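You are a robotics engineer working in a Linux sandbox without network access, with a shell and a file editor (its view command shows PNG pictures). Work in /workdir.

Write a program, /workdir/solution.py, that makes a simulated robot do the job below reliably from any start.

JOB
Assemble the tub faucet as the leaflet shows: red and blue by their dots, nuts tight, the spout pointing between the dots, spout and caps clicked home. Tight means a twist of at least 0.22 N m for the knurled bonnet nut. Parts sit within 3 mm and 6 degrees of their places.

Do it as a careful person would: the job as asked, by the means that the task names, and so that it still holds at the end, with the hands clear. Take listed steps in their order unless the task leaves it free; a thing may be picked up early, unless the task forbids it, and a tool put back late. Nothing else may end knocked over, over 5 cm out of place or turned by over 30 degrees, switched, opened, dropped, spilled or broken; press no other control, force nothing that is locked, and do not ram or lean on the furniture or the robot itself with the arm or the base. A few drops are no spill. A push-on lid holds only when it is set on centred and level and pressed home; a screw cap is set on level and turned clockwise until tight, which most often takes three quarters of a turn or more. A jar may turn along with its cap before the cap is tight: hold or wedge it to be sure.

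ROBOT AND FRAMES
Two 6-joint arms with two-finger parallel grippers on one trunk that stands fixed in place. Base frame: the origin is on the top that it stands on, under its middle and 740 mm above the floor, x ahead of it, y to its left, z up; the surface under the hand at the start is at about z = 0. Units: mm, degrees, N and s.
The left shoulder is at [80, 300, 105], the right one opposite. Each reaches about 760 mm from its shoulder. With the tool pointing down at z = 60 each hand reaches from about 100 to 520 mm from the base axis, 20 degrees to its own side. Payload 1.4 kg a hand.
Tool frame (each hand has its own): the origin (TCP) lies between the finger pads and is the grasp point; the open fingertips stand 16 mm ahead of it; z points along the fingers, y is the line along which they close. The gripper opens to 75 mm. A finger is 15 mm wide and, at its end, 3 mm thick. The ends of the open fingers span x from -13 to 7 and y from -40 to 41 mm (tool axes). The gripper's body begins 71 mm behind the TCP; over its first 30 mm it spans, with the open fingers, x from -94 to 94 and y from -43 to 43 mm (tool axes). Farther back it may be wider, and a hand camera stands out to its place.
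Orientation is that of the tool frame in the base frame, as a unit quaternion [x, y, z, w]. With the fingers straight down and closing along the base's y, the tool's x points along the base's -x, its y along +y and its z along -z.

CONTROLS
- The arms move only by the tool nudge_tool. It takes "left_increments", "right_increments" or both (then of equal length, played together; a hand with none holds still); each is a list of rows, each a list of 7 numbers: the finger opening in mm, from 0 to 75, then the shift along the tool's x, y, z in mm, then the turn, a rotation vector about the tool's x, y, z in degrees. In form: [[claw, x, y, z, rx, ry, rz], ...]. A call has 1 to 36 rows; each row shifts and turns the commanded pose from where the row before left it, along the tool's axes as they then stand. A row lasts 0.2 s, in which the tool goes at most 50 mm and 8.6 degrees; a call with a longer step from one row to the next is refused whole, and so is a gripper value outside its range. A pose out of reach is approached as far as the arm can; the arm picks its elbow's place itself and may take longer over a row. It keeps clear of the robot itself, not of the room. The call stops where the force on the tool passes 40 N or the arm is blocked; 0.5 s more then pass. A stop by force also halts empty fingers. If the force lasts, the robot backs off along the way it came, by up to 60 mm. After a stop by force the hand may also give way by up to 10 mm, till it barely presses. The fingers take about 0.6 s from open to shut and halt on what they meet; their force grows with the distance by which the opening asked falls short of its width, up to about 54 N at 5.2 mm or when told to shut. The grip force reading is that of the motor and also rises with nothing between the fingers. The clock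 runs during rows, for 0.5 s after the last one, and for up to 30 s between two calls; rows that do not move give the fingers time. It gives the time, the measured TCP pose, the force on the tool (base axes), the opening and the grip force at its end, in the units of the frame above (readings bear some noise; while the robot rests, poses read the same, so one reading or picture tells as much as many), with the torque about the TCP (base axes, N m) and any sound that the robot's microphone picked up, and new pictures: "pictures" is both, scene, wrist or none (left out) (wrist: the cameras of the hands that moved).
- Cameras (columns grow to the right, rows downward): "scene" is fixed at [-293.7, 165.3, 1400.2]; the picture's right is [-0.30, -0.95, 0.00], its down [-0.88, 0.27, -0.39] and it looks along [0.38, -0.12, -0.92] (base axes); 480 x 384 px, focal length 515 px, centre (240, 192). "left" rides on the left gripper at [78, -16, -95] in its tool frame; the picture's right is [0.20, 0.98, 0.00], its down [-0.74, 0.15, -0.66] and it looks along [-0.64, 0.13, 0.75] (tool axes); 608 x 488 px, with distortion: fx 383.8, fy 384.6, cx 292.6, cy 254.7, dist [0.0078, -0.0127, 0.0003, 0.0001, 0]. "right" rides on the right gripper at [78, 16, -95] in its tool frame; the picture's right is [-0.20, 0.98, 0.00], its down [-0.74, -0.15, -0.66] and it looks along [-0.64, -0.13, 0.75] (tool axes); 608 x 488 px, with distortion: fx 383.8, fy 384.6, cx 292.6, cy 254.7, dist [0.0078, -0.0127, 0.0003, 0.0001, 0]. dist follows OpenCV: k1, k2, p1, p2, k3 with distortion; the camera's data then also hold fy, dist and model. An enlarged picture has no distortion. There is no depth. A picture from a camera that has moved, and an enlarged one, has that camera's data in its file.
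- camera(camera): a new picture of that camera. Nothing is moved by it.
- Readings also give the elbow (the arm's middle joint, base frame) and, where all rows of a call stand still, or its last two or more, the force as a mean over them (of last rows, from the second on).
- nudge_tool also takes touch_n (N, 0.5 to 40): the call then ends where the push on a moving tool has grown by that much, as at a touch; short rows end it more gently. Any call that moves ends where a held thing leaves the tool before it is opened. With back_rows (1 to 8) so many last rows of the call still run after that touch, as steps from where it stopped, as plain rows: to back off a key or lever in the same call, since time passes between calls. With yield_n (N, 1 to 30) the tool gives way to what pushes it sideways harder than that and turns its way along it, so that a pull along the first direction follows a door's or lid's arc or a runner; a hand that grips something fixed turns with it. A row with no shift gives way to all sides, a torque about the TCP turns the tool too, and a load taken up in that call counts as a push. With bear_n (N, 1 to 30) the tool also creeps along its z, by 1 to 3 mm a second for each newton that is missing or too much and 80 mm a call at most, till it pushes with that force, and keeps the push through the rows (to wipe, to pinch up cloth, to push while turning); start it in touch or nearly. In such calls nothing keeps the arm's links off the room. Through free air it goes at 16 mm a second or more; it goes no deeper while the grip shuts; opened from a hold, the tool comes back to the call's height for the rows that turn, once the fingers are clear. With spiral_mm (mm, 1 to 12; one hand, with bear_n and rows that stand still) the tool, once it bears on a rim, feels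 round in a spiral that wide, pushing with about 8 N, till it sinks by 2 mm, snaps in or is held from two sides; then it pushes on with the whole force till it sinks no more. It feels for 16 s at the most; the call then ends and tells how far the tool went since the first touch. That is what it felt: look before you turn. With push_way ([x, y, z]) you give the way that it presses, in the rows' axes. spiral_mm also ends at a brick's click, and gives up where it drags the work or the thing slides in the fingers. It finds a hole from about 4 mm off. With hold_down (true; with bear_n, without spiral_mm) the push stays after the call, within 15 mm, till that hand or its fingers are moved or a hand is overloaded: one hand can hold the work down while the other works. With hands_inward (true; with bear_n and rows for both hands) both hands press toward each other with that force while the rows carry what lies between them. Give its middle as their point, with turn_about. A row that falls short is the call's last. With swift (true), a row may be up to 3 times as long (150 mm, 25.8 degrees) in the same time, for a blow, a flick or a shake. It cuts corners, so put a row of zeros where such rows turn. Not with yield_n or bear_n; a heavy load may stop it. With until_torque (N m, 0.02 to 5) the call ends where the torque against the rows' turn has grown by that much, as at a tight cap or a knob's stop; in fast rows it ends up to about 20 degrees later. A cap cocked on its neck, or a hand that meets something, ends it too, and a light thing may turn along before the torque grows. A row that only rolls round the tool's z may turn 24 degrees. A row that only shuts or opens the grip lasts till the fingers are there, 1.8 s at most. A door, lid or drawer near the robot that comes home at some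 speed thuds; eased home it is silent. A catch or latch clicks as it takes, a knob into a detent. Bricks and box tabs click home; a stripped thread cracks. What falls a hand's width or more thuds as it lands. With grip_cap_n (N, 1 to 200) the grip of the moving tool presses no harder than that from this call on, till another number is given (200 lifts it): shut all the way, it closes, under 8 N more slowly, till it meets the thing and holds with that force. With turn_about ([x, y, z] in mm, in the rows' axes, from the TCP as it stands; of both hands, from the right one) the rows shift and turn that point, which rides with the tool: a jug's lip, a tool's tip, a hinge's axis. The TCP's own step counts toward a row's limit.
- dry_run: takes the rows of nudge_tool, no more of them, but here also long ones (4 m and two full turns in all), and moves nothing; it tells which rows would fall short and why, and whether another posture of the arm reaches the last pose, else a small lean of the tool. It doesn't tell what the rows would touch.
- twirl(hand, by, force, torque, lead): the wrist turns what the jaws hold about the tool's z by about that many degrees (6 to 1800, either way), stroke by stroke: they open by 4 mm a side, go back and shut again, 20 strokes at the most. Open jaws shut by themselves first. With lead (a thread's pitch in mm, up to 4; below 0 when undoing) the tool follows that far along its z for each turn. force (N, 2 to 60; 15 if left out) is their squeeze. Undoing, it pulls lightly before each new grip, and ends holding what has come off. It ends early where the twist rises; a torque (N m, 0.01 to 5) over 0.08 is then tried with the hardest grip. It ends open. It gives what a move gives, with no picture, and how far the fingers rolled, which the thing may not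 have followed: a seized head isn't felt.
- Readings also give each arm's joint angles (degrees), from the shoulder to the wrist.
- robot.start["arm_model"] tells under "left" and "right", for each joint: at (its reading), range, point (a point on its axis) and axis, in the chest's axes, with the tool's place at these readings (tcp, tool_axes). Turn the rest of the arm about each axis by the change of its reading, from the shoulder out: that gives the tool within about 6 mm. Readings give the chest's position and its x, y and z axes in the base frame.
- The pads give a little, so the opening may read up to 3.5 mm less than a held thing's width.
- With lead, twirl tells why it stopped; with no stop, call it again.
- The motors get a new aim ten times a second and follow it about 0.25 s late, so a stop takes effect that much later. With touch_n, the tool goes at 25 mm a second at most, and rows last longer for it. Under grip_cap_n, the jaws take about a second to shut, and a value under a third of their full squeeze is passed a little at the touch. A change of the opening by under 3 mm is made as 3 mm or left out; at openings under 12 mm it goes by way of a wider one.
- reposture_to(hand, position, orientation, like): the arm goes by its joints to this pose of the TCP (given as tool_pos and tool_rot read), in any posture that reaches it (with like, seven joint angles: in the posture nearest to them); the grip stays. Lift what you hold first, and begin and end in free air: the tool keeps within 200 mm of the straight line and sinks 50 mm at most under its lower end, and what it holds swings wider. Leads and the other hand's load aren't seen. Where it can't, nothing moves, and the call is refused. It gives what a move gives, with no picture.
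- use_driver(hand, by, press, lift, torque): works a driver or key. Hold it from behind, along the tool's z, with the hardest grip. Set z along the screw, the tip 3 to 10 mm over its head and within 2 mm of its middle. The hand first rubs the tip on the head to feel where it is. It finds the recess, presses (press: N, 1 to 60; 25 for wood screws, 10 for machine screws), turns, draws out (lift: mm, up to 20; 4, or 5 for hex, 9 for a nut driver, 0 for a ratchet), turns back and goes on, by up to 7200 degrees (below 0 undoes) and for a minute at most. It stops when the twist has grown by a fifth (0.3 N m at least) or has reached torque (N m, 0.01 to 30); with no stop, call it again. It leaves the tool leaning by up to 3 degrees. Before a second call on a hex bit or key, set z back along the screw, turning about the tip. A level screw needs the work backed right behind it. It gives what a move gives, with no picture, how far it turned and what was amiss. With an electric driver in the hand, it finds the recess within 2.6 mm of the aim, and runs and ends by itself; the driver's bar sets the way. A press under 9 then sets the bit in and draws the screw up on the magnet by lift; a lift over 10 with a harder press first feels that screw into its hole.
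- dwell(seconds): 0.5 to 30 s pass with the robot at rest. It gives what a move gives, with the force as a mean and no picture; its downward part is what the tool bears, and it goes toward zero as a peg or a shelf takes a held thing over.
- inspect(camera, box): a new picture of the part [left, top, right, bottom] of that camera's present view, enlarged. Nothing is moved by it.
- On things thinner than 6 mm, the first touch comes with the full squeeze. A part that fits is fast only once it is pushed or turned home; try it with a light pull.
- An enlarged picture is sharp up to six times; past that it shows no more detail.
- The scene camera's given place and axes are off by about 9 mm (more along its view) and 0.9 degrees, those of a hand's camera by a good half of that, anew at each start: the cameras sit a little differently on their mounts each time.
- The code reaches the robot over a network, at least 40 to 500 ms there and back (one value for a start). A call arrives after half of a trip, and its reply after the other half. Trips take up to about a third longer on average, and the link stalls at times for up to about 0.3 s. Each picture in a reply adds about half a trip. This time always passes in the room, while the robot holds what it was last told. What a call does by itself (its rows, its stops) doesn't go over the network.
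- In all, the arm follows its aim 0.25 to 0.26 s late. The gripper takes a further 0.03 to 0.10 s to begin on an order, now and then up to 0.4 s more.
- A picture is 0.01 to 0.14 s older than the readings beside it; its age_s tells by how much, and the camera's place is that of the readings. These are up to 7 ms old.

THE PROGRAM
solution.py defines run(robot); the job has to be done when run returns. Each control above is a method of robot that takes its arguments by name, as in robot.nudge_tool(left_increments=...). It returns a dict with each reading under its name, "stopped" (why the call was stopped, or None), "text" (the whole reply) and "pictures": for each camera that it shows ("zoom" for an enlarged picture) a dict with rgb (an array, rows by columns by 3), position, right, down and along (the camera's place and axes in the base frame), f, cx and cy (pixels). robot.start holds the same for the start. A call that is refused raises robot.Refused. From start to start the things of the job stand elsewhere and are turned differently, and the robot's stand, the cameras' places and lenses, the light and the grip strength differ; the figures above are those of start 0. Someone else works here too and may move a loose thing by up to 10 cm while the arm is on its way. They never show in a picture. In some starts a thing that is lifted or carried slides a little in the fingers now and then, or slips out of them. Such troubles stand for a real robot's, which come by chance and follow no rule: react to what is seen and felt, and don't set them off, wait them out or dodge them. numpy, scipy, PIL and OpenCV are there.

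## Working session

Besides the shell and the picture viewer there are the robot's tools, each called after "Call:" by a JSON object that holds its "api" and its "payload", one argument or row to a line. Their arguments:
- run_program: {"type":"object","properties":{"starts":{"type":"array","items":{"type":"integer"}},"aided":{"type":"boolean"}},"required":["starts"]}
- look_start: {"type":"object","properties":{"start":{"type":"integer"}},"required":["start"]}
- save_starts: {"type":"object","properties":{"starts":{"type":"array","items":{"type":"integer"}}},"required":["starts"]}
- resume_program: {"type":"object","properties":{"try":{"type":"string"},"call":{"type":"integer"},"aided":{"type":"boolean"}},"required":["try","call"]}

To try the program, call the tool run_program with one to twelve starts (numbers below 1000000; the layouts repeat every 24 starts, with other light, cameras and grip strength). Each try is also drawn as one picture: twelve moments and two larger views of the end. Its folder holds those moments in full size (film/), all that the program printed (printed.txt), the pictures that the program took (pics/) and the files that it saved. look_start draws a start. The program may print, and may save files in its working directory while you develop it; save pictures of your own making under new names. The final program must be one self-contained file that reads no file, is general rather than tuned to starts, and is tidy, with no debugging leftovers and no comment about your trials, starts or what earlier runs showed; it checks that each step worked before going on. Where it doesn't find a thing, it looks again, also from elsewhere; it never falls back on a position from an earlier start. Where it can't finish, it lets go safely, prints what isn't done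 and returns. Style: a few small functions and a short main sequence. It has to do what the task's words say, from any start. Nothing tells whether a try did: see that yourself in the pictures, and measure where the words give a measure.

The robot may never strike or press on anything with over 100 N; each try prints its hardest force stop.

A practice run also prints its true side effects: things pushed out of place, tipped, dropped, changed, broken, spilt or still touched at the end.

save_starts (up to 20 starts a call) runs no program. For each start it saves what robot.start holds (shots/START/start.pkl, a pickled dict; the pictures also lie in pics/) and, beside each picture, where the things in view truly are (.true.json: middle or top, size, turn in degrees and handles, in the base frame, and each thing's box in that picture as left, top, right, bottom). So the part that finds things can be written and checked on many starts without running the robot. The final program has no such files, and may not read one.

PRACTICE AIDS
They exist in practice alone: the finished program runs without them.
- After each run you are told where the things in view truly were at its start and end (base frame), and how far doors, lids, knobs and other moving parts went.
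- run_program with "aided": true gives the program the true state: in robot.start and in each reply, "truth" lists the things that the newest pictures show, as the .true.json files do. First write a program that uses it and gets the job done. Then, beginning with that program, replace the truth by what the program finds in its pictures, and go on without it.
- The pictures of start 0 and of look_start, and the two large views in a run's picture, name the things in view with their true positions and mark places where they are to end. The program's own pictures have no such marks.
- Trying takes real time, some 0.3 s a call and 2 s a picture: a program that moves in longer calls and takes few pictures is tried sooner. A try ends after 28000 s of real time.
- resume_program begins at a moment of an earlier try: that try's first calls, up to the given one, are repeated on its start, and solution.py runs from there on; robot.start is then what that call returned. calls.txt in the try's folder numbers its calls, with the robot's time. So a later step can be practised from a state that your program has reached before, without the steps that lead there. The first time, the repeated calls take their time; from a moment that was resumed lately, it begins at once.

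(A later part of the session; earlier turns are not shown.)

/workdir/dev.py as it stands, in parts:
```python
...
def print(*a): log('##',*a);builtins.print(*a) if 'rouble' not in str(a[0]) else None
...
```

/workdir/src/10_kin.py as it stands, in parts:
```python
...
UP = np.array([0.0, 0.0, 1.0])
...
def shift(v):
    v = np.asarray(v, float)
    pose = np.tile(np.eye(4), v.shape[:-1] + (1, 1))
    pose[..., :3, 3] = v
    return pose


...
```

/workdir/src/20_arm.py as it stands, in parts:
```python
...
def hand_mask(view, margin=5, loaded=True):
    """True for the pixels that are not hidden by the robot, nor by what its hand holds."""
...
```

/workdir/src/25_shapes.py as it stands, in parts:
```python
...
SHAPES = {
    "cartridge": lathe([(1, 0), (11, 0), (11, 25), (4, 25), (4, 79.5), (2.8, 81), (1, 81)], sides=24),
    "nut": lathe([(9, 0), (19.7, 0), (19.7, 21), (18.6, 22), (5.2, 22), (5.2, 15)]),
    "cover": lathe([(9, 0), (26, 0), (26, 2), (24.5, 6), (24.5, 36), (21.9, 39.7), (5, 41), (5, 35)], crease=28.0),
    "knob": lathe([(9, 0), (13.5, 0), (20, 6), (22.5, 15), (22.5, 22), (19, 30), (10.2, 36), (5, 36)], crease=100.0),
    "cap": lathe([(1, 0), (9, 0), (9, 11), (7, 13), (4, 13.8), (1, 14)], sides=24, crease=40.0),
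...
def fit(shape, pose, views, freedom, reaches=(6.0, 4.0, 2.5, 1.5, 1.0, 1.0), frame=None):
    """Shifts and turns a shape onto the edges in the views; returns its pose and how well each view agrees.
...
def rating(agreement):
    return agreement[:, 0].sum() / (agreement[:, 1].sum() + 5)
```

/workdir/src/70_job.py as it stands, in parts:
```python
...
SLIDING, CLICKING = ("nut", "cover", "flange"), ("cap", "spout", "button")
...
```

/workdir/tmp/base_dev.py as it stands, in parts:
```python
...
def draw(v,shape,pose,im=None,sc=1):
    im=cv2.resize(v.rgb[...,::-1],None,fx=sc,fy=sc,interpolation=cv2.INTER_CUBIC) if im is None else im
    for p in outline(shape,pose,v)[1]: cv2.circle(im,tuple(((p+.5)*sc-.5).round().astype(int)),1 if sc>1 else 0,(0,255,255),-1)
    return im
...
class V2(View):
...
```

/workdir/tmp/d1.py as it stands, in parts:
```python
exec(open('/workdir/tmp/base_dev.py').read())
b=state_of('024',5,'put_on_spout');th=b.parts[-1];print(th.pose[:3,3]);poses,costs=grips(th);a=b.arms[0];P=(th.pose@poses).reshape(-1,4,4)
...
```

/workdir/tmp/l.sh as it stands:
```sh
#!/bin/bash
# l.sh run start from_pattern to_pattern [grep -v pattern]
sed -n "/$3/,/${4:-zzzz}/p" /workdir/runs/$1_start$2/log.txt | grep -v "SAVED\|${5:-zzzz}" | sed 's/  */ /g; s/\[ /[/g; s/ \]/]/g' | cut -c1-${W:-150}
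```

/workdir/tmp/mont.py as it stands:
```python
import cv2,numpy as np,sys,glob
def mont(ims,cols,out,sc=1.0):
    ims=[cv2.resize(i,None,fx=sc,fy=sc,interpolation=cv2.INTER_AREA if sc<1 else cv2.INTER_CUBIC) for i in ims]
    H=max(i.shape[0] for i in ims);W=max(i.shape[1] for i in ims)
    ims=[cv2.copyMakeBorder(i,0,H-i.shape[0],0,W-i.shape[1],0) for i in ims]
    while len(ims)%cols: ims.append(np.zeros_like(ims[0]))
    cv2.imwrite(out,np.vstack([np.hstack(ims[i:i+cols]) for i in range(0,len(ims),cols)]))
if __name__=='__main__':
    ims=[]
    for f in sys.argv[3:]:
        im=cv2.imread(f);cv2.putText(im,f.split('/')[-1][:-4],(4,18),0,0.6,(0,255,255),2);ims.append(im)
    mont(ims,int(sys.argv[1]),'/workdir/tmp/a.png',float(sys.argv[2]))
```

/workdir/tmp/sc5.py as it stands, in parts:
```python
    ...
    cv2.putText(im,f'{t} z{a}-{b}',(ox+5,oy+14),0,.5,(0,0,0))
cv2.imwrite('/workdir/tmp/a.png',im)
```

```bash
cd /workdir && for s in 3 5; do W=170 tmp/l.sh 024 $s "STEP put_on_spout" "STEP put_on_button"; done; cat > tmp/v1.py <<'EOF'
exec(open('/workdir/tmp/base_dev.py').read())
ims=[]
for f in sys.argv[1:]:
    v=V2(f);v.room[:]=True;im=draw(v,SHAPES[v.kind],v.part) if hasattr(v,'part') else v.rgb[...,::-1].copy();cv2.putText(im,f.split('runs/')[-1].replace('views/',''),(5,15),0,.5,(255,255,255),2);ims.append(im)
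while len(ims)%3: ims.append(ims[0]*0)
cv2.imwrite('/workdir/tmp/a.png',cv2.resize(np.vstack([np.hstack(ims[k:k+3]) for k in range(0,len(ims),3)]),None,fx=.8,fy=.8,interpolation=cv2.INTER_AREA))
EOF
python3 tmp/v1.py $(for s in 3 5; do ls runs/024_start$s/views/*hold_spout* | sed -n 3p; done) runs/024_start0/views/0897_hold_spout.pkl runs/024_start23/views/07{00_rest,07_hold,10_hold}_spout.pkl
```

```text
STEP put_on_spout
 plan spout left lean 16.0 at [430.1 329.2 20.1] relay None
 [710] settle 0.46 moved [-1.2 -0.4 -0.2] -0.0 err [-0.6 -0.5 -0.1] yaw -90.7 -90.0
 [716] inhand 0.66 [370.1 330.3 119.4] tilt 0.2 tcp in part 68.7 w 36.0 err [-0.9 0.3 -0.6] true tilt 0
 [717] inhand 0.69 [369.9 330.3 119.5] tilt 0.3 tcp in part 68.7 w 36.0 err [-1.1 0.3 -0.5] true tilt 0
 [719] inhand 0.66 [279.8 43.2 154.] tilt 0.7 tcp in part 69.1 w 36.0 err [-1.2 -0.8 0.] true tilt 0
 sight [343. -0.9 57.] moved [0.4 -0.5] aside [-5.8 43.5] rated [0.55, 0.54, 0.29, 0.05, 0.34]
 [724] bear 7 [340. 0.7 65.7] miss [-3. 1.6 -15.1] F [2.3, -3.7, -1.7] -0.03 w 35.6
 [724] enter True depth 19.8 [340. 0.7 65.7] miss [-3. 1.6 8.6] F [2.3, -3.7, -1.7] -0.03 w 35.6
 [732] bear 6 [340.4 -0. 57.2] miss [-2.6 0.9 -2.3] F [-0.6, 0.9, 3.3] -0.03 w 35.6
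 [733] bear 6 [340.5 0.5 57.4] miss [-2.5 1.4 1.8] F [1.0, -2.2, 6.0] -0.05 w 35.6
 [734] bear 10 [340.3 0.4 56.] miss [-2.7 1.3 0.1] F [-2.4, 1.3, 9.1] 0.01 w 35.6
 [735] bear 10 [340. 0.4 56.2] miss [-3. 1.3 1.7] F [-1.8, -0.3, 10.4] -0.01 w 35.6
 [736] bear 15 [339.7 0. 55.1] miss [-3.3 0.9 0.4] F [-4.3, 0.9, 15.1] -0.01 w 35.6
 ! 737 nudge_tool ['heard: snap']
 [737] bear 15 [339.1 0.5 54.7] miss [-3.9 1.4 1.1] F [-0.1, -3.7, 17.6] 0.1 w 35.6
 left spout [285.1 -0.4 117.] -90.0 truth ([284.0, 0.0, 118.0], [57.0, 178.0], 0, -90.0)
STEP put_on_button
STEP put_on_spout
 plan spout left lean 8.0 at [421. 517.6 22.] relay None
 [740] settle 0.36 moved [-2.6 -0.3 0.1] 0.4 err [-4.1 0.2 2.2] yaw -89.9 -90.0
 [745] inhand 0.57 [362. 516.8 116.7] tilt 0.6 tcp in part 53.0 w 33.6 err [-5. -0.2 1.7] true tilt 1
 [746] inhand 0.61 [361.9 516.7 116.6] tilt 0.6 tcp in part 53.1 w 33.6 err [-4.1 -0.3 1.6] true tilt 1
 [748] inhand 0.60 [271.2 246.4 155.4] tilt 0.1 tcp in part 53.1 w 33.6 err [-2.8 -1.6 2.4] true tilt 0
 sight [332.3 193.1 56.6] moved [0.1 -2.4] aside [-4.1 46.2] rated [0.34, 0.14, 0.17, 0.09, 0.36]
 [754] enter True depth 7.7 [330.6 194.1 77.4] miss [-1.7 1. 20.9] F [-2.1, -0.4, -2.4] 0.05 w 33.6
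 [762] bear 6 [330.2 193.6 59.] miss [-2.1 0.5 -0.9] F [-3.1, 1.3, 5.3] 0.09 w 33.6
 [763] bear 6 [329.8 194.5 59.5] miss [-2.5 1.4 1.9] F [-0.5, 0.4, 5.7] -0.01 w 33.6
 [764] bear 10 [329.8 193.7 58.9] miss [-2.5 0.6 0.9] F [0.2, 0.1, 10.4] 0.02 w 33.6
 [765] bear 15 [328.5 194.2 58.1] miss [-3.8 1.1 0.7] F [-0.2, -0.3, 15.0] -0.01 w 33.6
 ! 766 nudge_tool ['heard: snap']
 [766] bear 20 [328. 193.9 56.5] miss [-4.3 0.8 -0.1] F [0.6, -0.9, 18.1] 0.07 w 33.6
 left spout [274.9 199.5 116.6] -94.1 truth ([275.0, 200.0, 117.0], [57.0, 178.0], 0, -94.0)
STEP put_on_button
```

View /workdir/tmp/a.png

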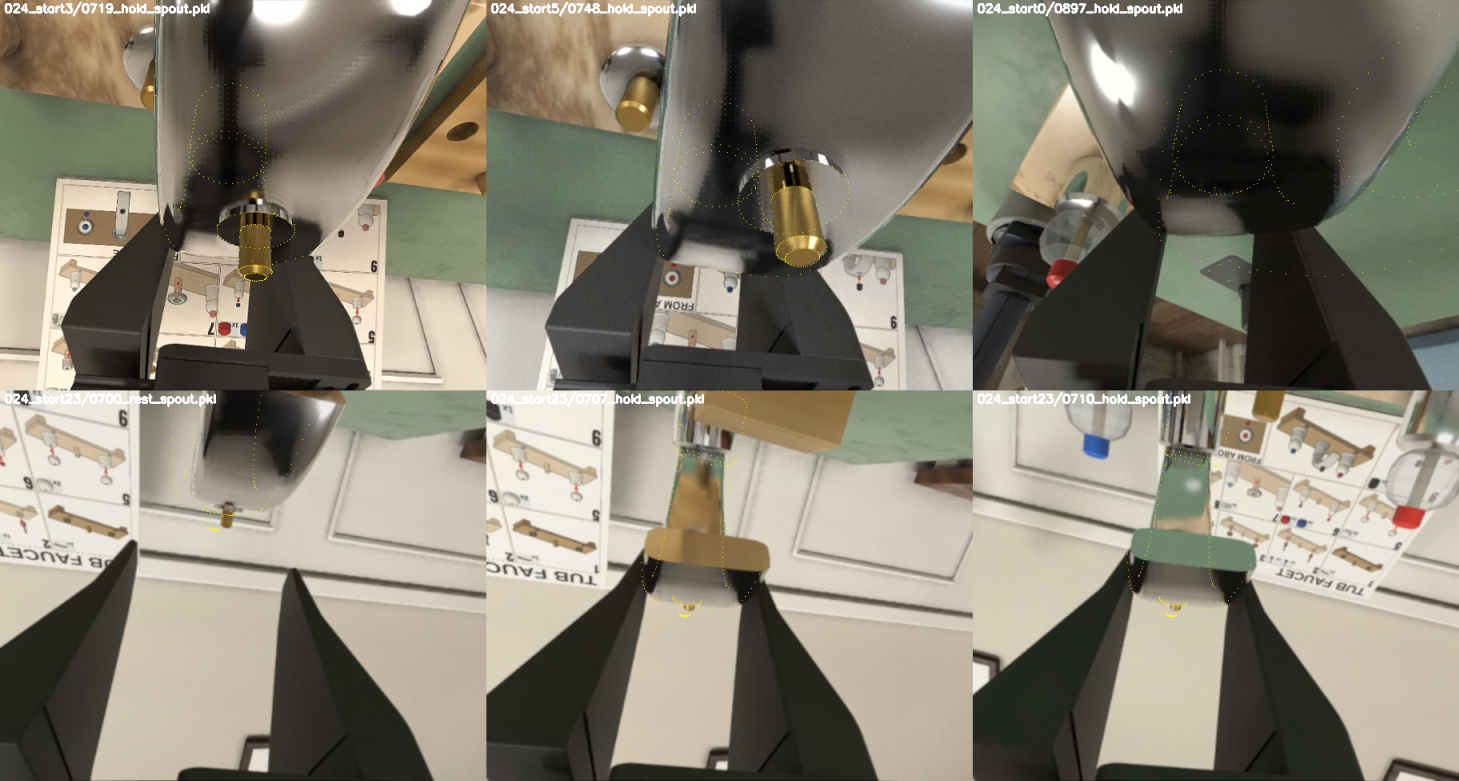

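```bash
cd /workdir && cat tmp/ck.py; cat > tmp/ck2.py <<'EOF'
exec(open('/workdir/tmp/base_dev.py').read())
rows=[]
for f in sorted(glob.glob('/workdir/runs/02[24]_start*/views/*_left_*.pkl')):
    v=V2(f)
    if v.kind in CLICKING or v.part[2,3]<30: continue
    v.room=hand_mask(v,5,False)
    fits=[fit(SHAPES[v.kind],shift(z*UP)@v.part,[v],(0.7,0.7,3,0,0,0),(3,2,1.5,1)) for z in(0,4,8,13,20)]
    R=[(round(rating(a),2),round(p[2,3]-v.part[2,3],1)) for p,a in fits];b=max(R)
    s=fit(SHAPES[v.kind],v.part,[v],(2,2,1.5,0,0,0),(3,2,1.5,1));rows.append((v.kind,rating(s[1]),b))
    if b[0]<.15 or b[1]>3: print(f.split('runs/')[1],R,'seat',round(rating(s[1]),2),(s[0]-v.part)[:3,3].round(1))
for k in('cartridge','nut','cover','knob','flange'):
    r=np.array([(x[1],*x[2]) for x in rows if x[0]==k]);print(k,len(r),np.percentile(r[:,0],[0,10,50]),np.percentile(r[:,1]-r[:,0],[50,90,100]),np.percentile(r[:,2],[0,10,50,90,100]))
EOF
python3 tmp/ck2.py
```

```text
exec(open('/workdir/tmp/base_dev.py').read())
def measure(th,goal,v):
    found=[]
    for z in (0,4,8,13,20):
        p,a=fit(th.shape,shift(z*UP)@goal,[v],(0.7,0.7,3,0,0,2*(th.kind=='spout')),(3,2,1.5,1))
        found.append((rating(a),p))
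    return best(found)
R={}
for f in sorted(glob.glob(f'/workdir/runs/{sys.argv[1]}_start*/views/*left_*.pkl')):
    v=V2(f)
    if v.part[2,3]<30: continue
    th=Thing(v.kind,'red');r,p=measure(th,v.part,v);r2,p2=measure(th,shift(-6*UP)@v.part,v)
    R.setdefault(v.kind,[]).append(f'{r:.2f}/{p[2,3]-v.part[2,3]:.1f}/{p2[2,3]-v.part[2,3]+6:.0f}'.replace('0.','.',1))
for k in R: print(k,' '.join(R[k]))
024_start11/views/0089_left_cartridge.pkl [(np.float64(0.23), np.float64(0.6)), (np.float64(0.36), np.float64(3.6)), (np.float64(0.19), np.float64(8.8)), (np.float64(0.27), np.float64(13.1)), (np.float64(0.19), np.float64(19.1))] seat 0.35 [2.  0.9 0.2]
024_start11/views/0459_left_cover.pkl [(np.float64(0.13), np.float64(-0.2)), (np.float64(0.15), np.float64(3.6)), (np.float64(0.11), np.float64(7.4)), (np.float64(0.1), np.float64(12.6)), (np.float64(0.11), np.float64(20.2))] seat 0.16 [ 0.6 -1.3 -0.1]
024_start3/views/0584_left_knob.pkl [(np.float64(0.32), np.float64(1.8)), (np.float64(0.33), np.float64(3.0)), (np.float64(0.34), np.float64(4.2)), (np.float64(0.18), np.float64(9.2)), (np.float64(0.1), np.float64(18.2))] seat 0.32 [-1.  -0.7  1.1]
024_start5/views/0096_left_cartridge.pkl [(np.float64(0.3), np.float64(2.7)), (np.float64(0.42), np.float64(6.9)), (np.float64(0.52), np.float64(8.2)), (np.float64(0.49), np.float64(10.7)), (np.float64(0.37), np.float64(18.4))] seat 0.31 [-0.4 -0.8  0.4]
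024_start5/views/0573_left_knob.pkl [(np.float64(0.29), np.float64(3.3)), (np.float64(0.41), np.float64(5.8)), (np.float64(0.42), np.float64(6.7)), (np.float64(0.35), np.float64(9.3)), (np.float64(0.24), np.float64(16.5))] seat 0.29 [-0.3 -1.   1.7]
cartridge 26 [0.31 0.45 0.54] [-0.01  0.01  0.21] [-1.7  -1.55 -0.25  2.1   8.2 ]
nut 24 [0.35 0.44 0.52] [-0.01 -0.    0.01] [-1.6  -1.24 -0.35  0.8   1.1 ]
cover 24 [0.16 0.32 0.41] [-0.02  0.01  0.02] [-2.5  -1.17 -0.4   2.22  3.6 ]
knob 20 [0.29 0.32 0.38] [-0.01  0.01  0.13] [-1.2  -0.71 -0.1   2.04  6.7 ]
flange 7 [0.21 0.25 0.35] [-0.    0.01  0.01] [-2.3  -1.7  -0.6   0.56  0.8 ]
```

```bash
cd /workdir && W=170 tmp/l.sh 024 5 "STEP put_on_red_cart" "STEP put_on_blue_cart"; W=170 tmp/l.sh 024 5 "STEP put_on_red_knob" "STEP put_on_blue_knob" | tail -22; python3 tmp/v1.py runs/024_start5/views/0096_left_cartridge.pkl runs/024_start5/views/0573_left_knob.pkl $(ls runs/024_start11/views/*left_flange* | sed -n 2p)
```

```text
STEP put_on_red_cartridge
 plan red cartridge left lean -45.0 at [523.5 240.7 11.6] relay None
 [67] settle 0.24 moved [1.7 -0.8 -0.6] -0.0 err [-1.4 -0.6 0.] yaw -115.7 153.0
 [75] inhand 0.67 [487.6 164.6 64.5] tilt 90.1 tcp in part 48.0 w 6.9 err [-2.4 -2.4 -2.5] true tilt 90
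 [76] inhand 0.64 [487.5 164.3 64.8] tilt 90.0 tcp in part 47.6 w 6.9 err [-2.5 -2.7 -2.2] true tilt 90
 [78] inhand 0.59 [295.9 305.7 121.1] tilt 1.0 tcp in part 46.7 w 6.9 err [-1.1 -1.3 4.1] true tilt 1
 sight [328.6 308.8 49.6] moved [0.2 -2.2] aside [-32.8 -4.8] rated [0.2, 0.15, 0.16, 0.17, 0.29]
 [86] bear 7 [327.4 310.7 59.5] miss [-1.2 1.9 -1.] F [3.3, 0.5, 6.9] -0.02 w 6.7
 [86] enter True depth 5.2 [327.4 310.7 59.5] miss [-1.2 1.9 9.9] F [3.3, 0.5, 6.9] -0.02 w 6.7
 [87] bear 6 [327.7 309.7 58.1] miss [-0.9 0.9 0.2] F [0.8, 2.5, 8.1] 0.02 w 6.7
 [88] bear 6 [327.5 311. 56.2] miss [-1.1 2.2 -0.5] F [0.2, 1.5, 6.8] -0.02 w 6.7
 [89] bear 6 [327.8 309.7 56.3] miss [-0.8 0.9 1.6] F [-0.2, 1.5, 7.3] -0.03 w 6.7
 [90] bear 10 [327.4 310.3 51.5] miss [-1.2 1.5 -3.3] F [1.0, 1.3, 9.5] -0.07 w 6.7
 [91] bear 15 [326.8 311.7 50.2] miss [-1.8 2.9 0.2] F [-1.6, 1.7, 18.4] -0.03 w 6.7
 [92] bear 20 [326. 310.4 46.6] miss [-2.6 1.6 -2.] F [-3.1, 1.6, 23.6] -0.06 w 6.7
 left cartridge [328.4 311. 90.1] -94.1 truth ([329.0, 310.0, 91.0], [50.0, 131.0], 0, -136.0)
## trouble: the red cartridge is not seen on its seat
 plan red cartridge left lean 8.0 at [327.6 310.7 58.] relay None
 [106] settle 0.29 moved [-1.6 -1.3 -0.1] -0.0 err [-3. -0.6 7.4] yaw -94.1 -136.0
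 [115] bear 6 [325.8 310. 56.5] miss [-2.6 -1. 0.1] F [-2.9, -0.1, 5.2] 0.03 w 6.7
 [116] bear 6 [325.8 309.7 56.6] miss [-2.6 -1.3 1.7] F [1.1, -0.4, 10.5] -0.07 w 6.7
 [117] bear 10 [325.5 309.6 56.4] miss [-2.9 -1.4 1.3] F [1.5, -0.2, 15.5] -0.02 w 6.7
 [118] bear 15 [325.3 309.3 55.5] miss [-3.1 -1.7 0.6] F [0.8, -1.2, 18.9] 0.0 w 6.7
 [119] bear 20 [324.5 309.1 54.5] miss [-3.9 -1.9 0.4] F [-0.7, -1.3, 22.3] 0.02 w 6.7
 [120] bear 20 [324.5 309.5 54.4] miss [-3.9 -1.5 1.4] F [-1.2, -1.2, 22.8] 0.0 w 6.7
 [121] bear 24 [322.7 309.4 51.3] miss [-5.7 -1.6 -1.6] F [-0.3, -0.8, 25.1] 0.03 w 6.7
 [122] bear 28 [322.5 309.5 51.4] miss [-6. -1.5 1.6] F [1.6, 0.4, 28.5] 0.01 w 6.7
 [123] bear 33 [322.8 309.2 49.3] miss [-5.6 -1.8 -0.6] F [-3.8, -1.9, 33.2] -0.03 w 6.7
 left cartridge [328.4 311. 90.1] -94.1 truth ([329.0, 310.0, 91.0], [50.0, 131.0], 0, -136.0)
STEP put_on_blue_cartridge
 [561] bear 15 [326.9 310.6 109.7] miss [-1.1 0.4 -4.6] F [2.0, 1.2, 15.0] -0.01 w 43.0
 [562] bear 15 [327.3 310.4 106.8] miss [-0.7 0.3 -1.4] F [-0.4, 1.1, 14.2] 0.01 w 43.0
 [563] bear 15 [327.4 310.4 101.3] miss [-0.7 0.2 -4.] F [2.9, 0.5, 13.9] -0.04 w 43.0
 [564] bear 15 [327.2 310.8 97.9] miss [-0.8 0.6 -1.8] F [-0.1, -1.9, 13.7] 0.01 w 43.0
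 [565] bear 15 [327. 310.2 93.4] miss [-1. 0.1 -3.] F [1.3, 0.3, 16.0] 0.02 w 43.0
 [566] bear 15 [327.2 310.8 89.4] miss [-0.9 0.6 -2.6] F [0.0, -1.2, 15.0] 0.02 w 43.0
 [567] bear 15 [327.2 310.5 86.8] miss [-0.9 0.3 -1.1] F [1.3, 2.0, 17.0] -0.03 w 43.0
 [568] bear 20 [326.8 310.9 85.] miss [-1.2 0.7 -0.2] F [-0.4, -1.8, 22.4] 0.1 w 43.0
 [569] bear 24 [325.3 310.3 81.1] miss [-2.8 0.1 -2.5] F [-2.0, 1.1, 27.3] -0.02 w 43.0
 left knob [328.4 311. 104.6] -94.1 truth ([329.0, 311.0, 105.0], [87.0, 124.0], 1, 66.0)
## trouble: the red knob is not seen on its seat
 plan red knob left lean 8.0 at [328. 310. 93.3] relay None
 [582] settle 0.25 moved [-3.4 -0.2 -1.3] -0.0 err [-4.3 -1.3 5.] yaw -94.1 66.0
 [591] bear 6 [324.5 310.4 91.3] miss [-3.9 -0.6 0.8] F [-4.3, -1.8, 6.4] 0.08 w 43.7
 [592] bear 10 [324.5 310.2 90.9] miss [-3.9 -0.8 1.1] F [-2.2, 0.3, 11.5] 0.0 w 43.7
 [593] bear 15 [324.1 310.2 90.5] miss [-4.3 -0.8 1.1] F [-0.4, -0.8, 17.6] 0.02 w 43.7
 [594] bear 20 [323.3 310. 89.6] miss [-5.1 -1. 0.6] F [-1.1, -0.3, 23.2] 0.04 w 43.7
 [595] bear 24 [322.2 310.1 88.] miss [-6.2 -0.9 -0.1] F [0.5, -1.1, 25.5] -0.02 w 43.7
 [596] bear 28 [321.9 310.1 85.6] miss [-6.5 -0.9 -1.] F [2.0, -1.7, 28.5] 0.0 w 43.7
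 [597] bear 33 [321.7 310.3 84.7] miss [-6.7 -0.7 0.7] F [2.1, -1.1, 32.5] 0.06 w 43.7
 left knob [328.4 311. 104.6] -94.1 truth ([329.0, 311.0, 105.0], [87.0, 124.0], 1, 66.0)
STEP put_on_blue_knob
```

View /workdir/tmp/a.png

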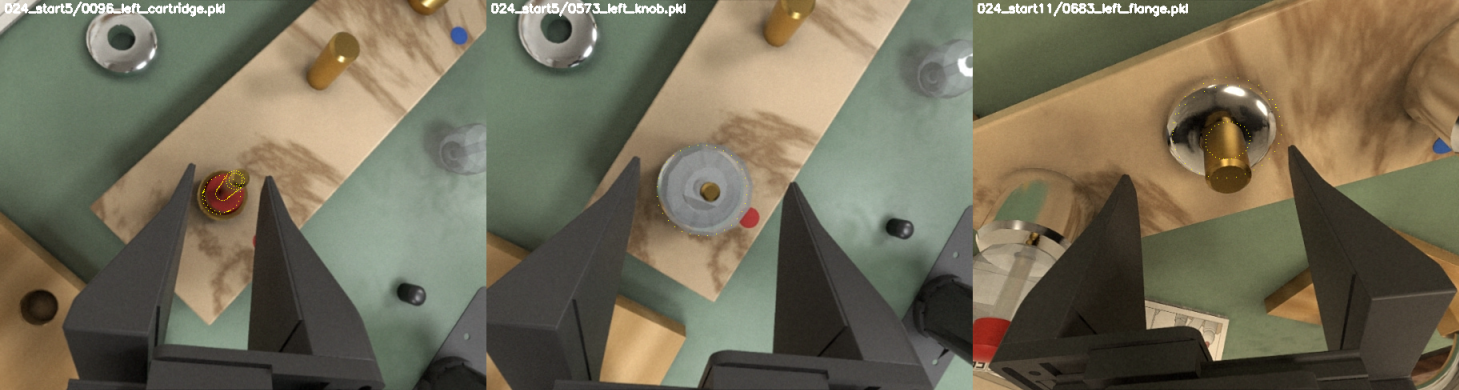

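```bash
cd /workdir && wc -l src/*.py dev.py && cat src/00_head.py src/10_kin.py src/20_arm.py
```

```text
   13 src/00_head.py
   96 src/10_kin.py
  192 src/20_arm.py
  134 src/25_shapes.py
  114 src/30_survey.py
  190 src/35_find.py
  155 src/40_room.py
  112 src/45_plan.py
   97 src/50_moves.py
   91 src/60_hands.py
  109 src/65_search.py
  121 src/67_carry.py
  210 src/70_job.py
   56 src/80_main.py
  106 dev.py
 1796 total
"""Assembles the tub faucet in the leaflet's order."""
import contextlib
import itertools

import cv2
import numpy as np
from numpy.linalg import inv, norm
from scipy import ndimage
from scipy.optimize import linear_sum_assignment
from scipy.sparse.csgraph import dijkstra
from scipy.spatial.transform import Rotation

cv2.setNumThreads(1)
# ---------------------------------------------------------------- kinematics
# Joint angles are in degrees and count the same way on both arms. A pose is a 4 x 4 matrix.

UP = np.array([0.0, 0.0, 1.0])
BASE = {"left": np.array([60.0, 300.0, 0.0]), "right": np.array([60.0, -300.0, 0.0])}
MIRROR = {"left": np.array([-1, 1, 1, 1, -1, -1]), "right": np.ones(6)}
LINKS = ((2, (20, 0, 105)), (1, (0, 0, 264)), (1, (-60, 0, 245)), (1, (0, 0, 74)), (0, (0, 0, 0)), (2, (44, 0, 166.3)))
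LOWEST = np.array([-148.0, -88, 2, -88, -88, -118])
HIGHEST = np.array([148.0, 118, 175, 88, 88, 118])


def unit(v):
    return v / np.linalg.norm(v, axis=-1, keepdims=True)


def shift(v):
    v = np.asarray(v, float)
    pose = np.tile(np.eye(4), v.shape[:-1] + (1, 1))
    pose[..., :3, 3] = v
    return pose


def spin(axis, degrees):
    angle = np.radians(degrees)
    pose = np.tile(np.eye(4), np.shape(angle) + (1, 1))
    i, j = (axis + 1) % 3, (axis + 2) % 3
    pose[..., i, i] = pose[..., j, j] = np.cos(angle)
    pose[..., j, i] = np.sin(angle)
    pose[..., i, j] = -np.sin(angle)
    return pose


def twist(step):
    """The pose of a shift (mm) and a rotation vector (degrees)."""
    pose = shift(step[:3])
    pose[:3, :3] = Rotation.from_rotvec(step[3:], degrees=True).as_matrix()
    return pose


def step_between(a, b):
    step = inv(a) @ b
    return np.concatenate([step[..., :3, 3], Rotation.from_matrix(step[..., :3, :3]).as_rotvec(degrees=True)], -1)


def apply(pose, points):
    return np.asarray(points, float) @ np.swapaxes(pose[..., :3, :3], -1, -2) + (
        pose[:3, 3] if pose.ndim == 2 else pose[..., None, :3, 3])


def chain(hand, q):
    """The frames at the six joints and at the TCP."""
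    frames = [shift(BASE[hand]) + np.zeros(np.shape(q)[:-1] + (4, 4))]
    for k, (axis, link) in enumerate(LINKS):
        frames.append(frames[-1] @ spin(axis, q[..., k]) @ shift(link))
    return frames


def forward(hand, q):
    return chain(hand, q)[-1]


def jacobian(hand, q, point):
    """How a point on the hand shifts (mm) and the hand turns (radians) for each radian of each joint."""
    frames = chain(hand, q)
    axes = np.array([frame[:3, axis] for frame, (axis, _) in zip(frames, LINKS)])
    return np.vstack([np.cross(axes, point - np.array(frames)[:6, :3, 3]).T, axes.T])


def backward(hand, pose):
    """The joint angles that give a TCP pose; NaN beyond the arm's length."""
    wrist = (pose @ shift(-np.array(LINKS[5][1])))[..., :3, 3] - BASE[hand]
    swing = np.degrees(np.arctan2(wrist[..., 1], wrist[..., 0]))
    turned = spin(2, -swing) @ pose
    slope = np.arctan2(turned[..., 0, 2], turned[..., 2, 2]) % (2 * np.pi)
    out = np.hypot(wrist[..., 0], wrist[..., 1]) - 20 - 74 * np.sin(slope)
    high = wrist[..., 2] - 105 - 74 * np.cos(slope)
    upper, fore = 264.0, np.hypot(60, 245)
    cosine = (out ** 2 + high ** 2 - upper ** 2 - fore ** 2) / (2 * upper * fore)
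    bend = np.arccos(np.where(abs(cosine) <= 1, cosine, np.nan))
    shoulder = np.arctan2(out, high) - np.arctan2(fore * np.sin(bend), upper + fore * np.cos(bend))
    elbow = bend + np.arctan2(60, 245)
    rest = [shoulder, elbow, slope - shoulder - elbow, -np.arcsin(np.clip(turned[..., 1, 2], -1, 1)),
            np.arctan2(turned[..., 1, 0], turned[..., 1, 1])]
    return np.stack([swing] + [np.degrees(a) for a in rest], -1)


def slack(q):
    """Degrees left to the nearest joint limit; the elbow keeps further off its stretched posture."""
    room = np.minimum(q - LOWEST - [0, 0, 20, 0, 0, 0], HIGHEST - q).min(-1)
    return np.nan_to_num(room, nan=-99.0)


def picture_pose(picture):
    pose = shift(picture["position"])
    pose[:3, :3] = Rotation.from_matrix(np.array([picture[k] for k in ("right", "down", "along")]).T).as_matrix()
    return pose
# ---------------------------------------------------------------- the arms

PLAY = np.array([0.165, 0.04, 0.03, 0.065, 0.07, 0.1])  # degrees by which a link trails its motor
FLEX = np.array([0.0, 0.05, 0.05, 0.3, 0.68, 0.45])  # degrees that a link gives for each N m
WEIGHTS = ((2, 14.4, (0, 0, -132)), (3, 9.6, (10, 0, -125)), (4, 8.5, (0, 0, -5)), (6, 8.8, (-39, 0, -76)))
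FINGER = ((7, 0, 16), (7, 3, 16), (-3, 0, 16), (-3, 3, 16), (-45, 0, -30), (-45, 16, -30), (7, 0, -60), (7, 30, -55), (-45, 30, -55))
MIDDLE = {"left": np.array([340.0, 285, 100]), "right": np.array([340.0, -285, 100])}
WORKSPACE = np.array(list(itertools.product((-80.0, 80), (-120, 120), (-50, 50))))
SPOKES = unit(np.array([way for way in itertools.product((-1.0, 0, 1), repeat=3) if any(way)]))
PER_CALL = 36


class Trouble(Exception):
    """A step did not work out."""


def gravity_torque(hand, q, weights=WEIGHTS):
    frames, torque = chain(hand, q), np.zeros(np.shape(q))
    for link, weight, place in weights:
        centre = (frames[link] @ shift(place))[..., :3, 3]
        for k in range(1, link):
            axis, lever = frames[k][..., :3, LINKS[k][0]], centre - frames[k][..., :3, 3]
            torque[..., k] -= weight / 1000 * (axis[..., 0] * lever[..., 1] - axis[..., 1] * lever[..., 0])
    return torque


class Arm:
    """One arm: its readings, its last aim, and how its hand and camera truly lie."""

    def __init__(self, robot, hand):
        self.robot, self.hand = robot, hand
        self.opening, self.held, self.other, self.barred = 75.0, None, None, []
        self.note(robot.start)
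        self.aim = self.q
        self.given_mount = inv(forward(hand, self.q)) @ picture_pose(robot.start["pictures"][hand])
        self.adjust(np.zeros(17))

    def note(self, reply):
        self.reply = reply
        place = np.array(reply[self.hand + "_tool_pos"], float)
        pose = shift(place)
        pose[:3, :3] = Rotation.from_quat(reply[self.hand + "_tool_rot"]).as_matrix()
        q = (np.delete(reply[self.hand + "_joint angles"], 2) - [0, 0, 0, 0, 90, 0]) * MIRROR[self.hand]
        now = forward(self.hand, q)
        miss = np.r_[place - now[:3, 3], Rotation.from_matrix(pose[:3, :3] @ now[:3, :3].T).as_rotvec()]
        trust = np.array([15.0, 15, 15, 1300, 1300, 1300])
        slopes = np.radians(jacobian(self.hand, q, place)) * trust[:, None]
        self.q = q + np.linalg.solve(slopes.T @ slopes + 30 ** 2 * np.eye(6), slopes.T @ (miss * trust))
        self.width, self.force = reply[self.hand + "_width"], norm(reply[self.hand + "_wrist_force"])
        self.torque = reply[self.hand + "_wrist_torque"][2]
        if self.held and self.held.kind in CLICKING and ("snap" in reply["text"] or "click" in reply["text"]):
            self.held.clicked = True

    def adjust(self, values):
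        """Takes offsets of five joints, of the camera's mount and of the footing.

        The readings are set up to be right on the whole, which gives most of the footing."""
        self.offsets = np.r_[0, values[:5]]
        self.mount = shift(values[5:8]) @ self.given_mount @ twist(np.r_[0, 0, 0, values[8:11]])
        q = backward(self.hand, shift(MIDDLE[self.hand] + WORKSPACE) @ spin(1, 180))
        true = forward(self.hand, q + self.offsets + FLEX * gravity_torque(self.hand, q))[:, :3, 3]
        turn = Rotation.align_vectors(WORKSPACE, true - true.mean(0))[0].as_rotvec(degrees=True)
        self.footing = shift(MIDDLE[self.hand]) @ twist(values[11:] + np.r_[0, 0, 0, turn]) @ shift(-true.mean(0))

    def bent(self, q):
        """The readings q of this moment, with the joints' play and the links' sag."""
        return q + FLEX * gravity_torque(self.hand, q) - PLAY * np.clip((self.aim - q) / 0.3, -1, 1)

    def pose_at(self, angles):
        return self.footing @ forward(self.hand, angles + self.offsets)

    def tcp(self):
        return self.pose_at(self.bent(self.q))

    def joints_for(self, pose):
        """The readings at which the TCP truly has this pose (or these poses)."""
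        q = backward(self.hand, inv(self.footing) @ pose) - self.offsets
        return q - FLEX * gravity_torque(self.hand, q)

    def body(self):
        """Balls along the arm from its foot to its wrist, as rows of a place and a radius."""
        joints = [frame[:3, 3] for frame in chain(self.hand, self.q)[:5]]
        return np.insert(np.vstack([np.linspace(a, b, 8)[1:] for a, b in zip(joints, joints[1:])]), 3, 36.0, 1)

    def rows(self, path):
        poses = forward(self.hand, np.array([self.aim] + list(path)))
        return [[float(self.opening)] + step.tolist() for step in step_between(poses[:-1], poses[1:])]

    def count(self, start, end, speed=1.0):
        """How many rows the way between two postures takes."""
        poses = forward(self.hand, np.linspace(start, end, 9))
        steps = step_between(poses[:-1], poses[1:])
        longest = max(norm(steps[:, :3], axis=1).max() / 48, norm(steps[:, 3:], axis=1).max() / 8.3)
        return max(1, int(np.ceil(8 * longest / speed)))

    def through(self, postures, speed=1.0):
        path, start = [], self.aim
        for end in postures:
            path += list(np.linspace(start, end, self.count(start, end, speed) + 1)[1:])
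            start = end
        return path

    def reaches(self, start, pose):
        """Asks whether the arm gets from one pose to another, and a little beyond, without meeting the robot itself."""
        first, last, *beyond = self.joints_for(np.array([start, pose, *shift(np.vstack([np.eye(3), -np.eye(3)]) * 5) @ pose]))
        ends = [self.aim, np.r_[first[0], -10, 80, 75, 0, first[5]], first, last]
        path = np.vstack([np.linspace(a, b, 8)[1:] for a, b in zip(ends, ends[1:])] + [q for q in beyond if slack(q) > -15])
        rows = self.rows(np.clip(path, LOWEST + 0.1, HIGHEST - 0.1))
        return "every row is in reach" in self.robot.dry_run(**{self.hand + "_increments": rows})["text"]

    def resync(self, q=None):
        """Gives the arm an absolute aim, so that later rows start from a known one."""
        q = self.q if q is None else q
        pose = forward(self.hand, q)
        self.note(self.robot.reposture_to(hand=self.hand, position=pose[:3, 3].tolist(),
                                          orientation=Rotation.from_matrix(pose[:3, :3]).as_quat().tolist()))
        self.aim = q

    def view(self, picture):
        """A picture of this hand's camera, with the place where the camera truly was."""
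        q = backward(self.hand, picture_pose(picture) @ inv(self.given_mount))
        return View(picture, self, self.bent(q))


def play(paths, **options):
    """Plays equally long joint paths of one or both arms; returns the last reply."""
    length = len(next(iter(paths.values())))
    for first in range(0, length, PER_CALL):
        parts = {arm: np.clip(path[first:first + PER_CALL], LOWEST + 0.1, HIGHEST - 0.1) for arm, path in paths.items()}
        rows = {arm.hand + "_increments": arm.rows(part) for arm, part in parts.items()}
        reply = next(iter(paths)).robot.nudge_tool(**rows, **(options if first + PER_CALL >= length else {}))
        for arm, part in parts.items():
            arm.note(reply)
            arm.aim = part[-1]
        if reply["stopped"] or "out of reach" in reply["text"]:
            for arm in parts:
                arm.barred += [] if reply["stopped"] else [arm.aim]
                arm.resync()
            raise Trouble(f"a move fell short ({reply['stopped'] or 'out of reach'})")
    return reply


class View:
    """A picture without distortion, and its camera."""

    def __init__(self, picture, arm, bent):
        self.arm, self.bent = arm, bent
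        self.lens = np.array([[picture["f"], 0, picture["cx"] - 0.5],
                              [0, picture.get("fy", picture["f"]), picture["cy"] - 0.5], [0, 0, 1]])
        self.rgb = np.ascontiguousarray(picture["rgb"], np.uint8)
        if "dist" in picture:
            self.rgb = cv2.undistort(self.rgb, self.lens, np.array(picture["dist"], float))
        self.width, self.load = arm.width, arm.held and apply(arm.held.hold, arm.held.shape[:, :3])
        self.body = np.vstack([(0, 0, 25, 42), arm.body(), arm.other.body(), (*arm.other.tcp()[:3, 3] + 70 * UP, 80)])
        self.place()

    def place(self):
        self.tcp = self.arm.pose_at(self.bent)
        self.pose = self.tcp @ self.arm.mount
        self.eye = self.pose[:3, 3]
        self.room = hand_mask(self)

    def project(self, points):
        seen = (np.asarray(points, float) - self.eye) @ self.pose[:3, :3] @ self.lens.T
        return seen[..., :2] / np.maximum(seen[..., 2:], 1.0)

    def rays(self, pixels):
        return unit(np.insert(np.asarray(pixels, float), 2, 1.0, -1) @ inv(self.lens).T @ self.pose[:3, :3].T)

    def on_level(self, pixels, z):
        rays = self.rays(pixels)
        return self.eye + rays * (z - self.eye[2]) / np.minimum(rays[..., 2:], -1e-3)

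    def sample(self, pixels):
        return cv2.remap(self.rgb, np.asarray(pixels, np.float32), None, cv2.INTER_LINEAR).astype(np.float32)

    def shows(self, pixels):
        """True for pixels in the picture that the hand itself does not hide."""
        column, row = np.moveaxis(np.clip(pixels, 0, np.array(self.room.shape[::-1]) - 1).astype(int), -1, 0)
        return self.room[row, column]


def hand_mask(view, margin=5, loaded=True):
    """True for the pixels that are not hidden by the robot, nor by what its hand holds."""
    mask = np.pad(np.ones(np.array(view.rgb.shape[:2]) - 2, np.uint8), 1)
    finger = np.array(FINGER) + [0, view.width / 2, 0]
    parts = [finger, finger * [1, -1, 1], list(itertools.product((-94, 7), (-50, 50), (-62, -80)))]
    hulls = [apply(view.tcp, corners) for corners in parts + ([view.load] if loaded and view.load is not None else [])]
    hulls += [ball[:3] + ball[3] * SPOKES for ball in view.body if (ball[:3] - view.eye) @ view.pose[:3, 2] > ball[3] + 10]
    for points in hulls:
        cv2.fillConvexPoly(mask, cv2.convexHull(view.project(points).round().astype(np.int32)), 0)
    return cv2.erode(mask, np.ones((2 * margin + 1,) * 2, np.uint8)) > 0
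```

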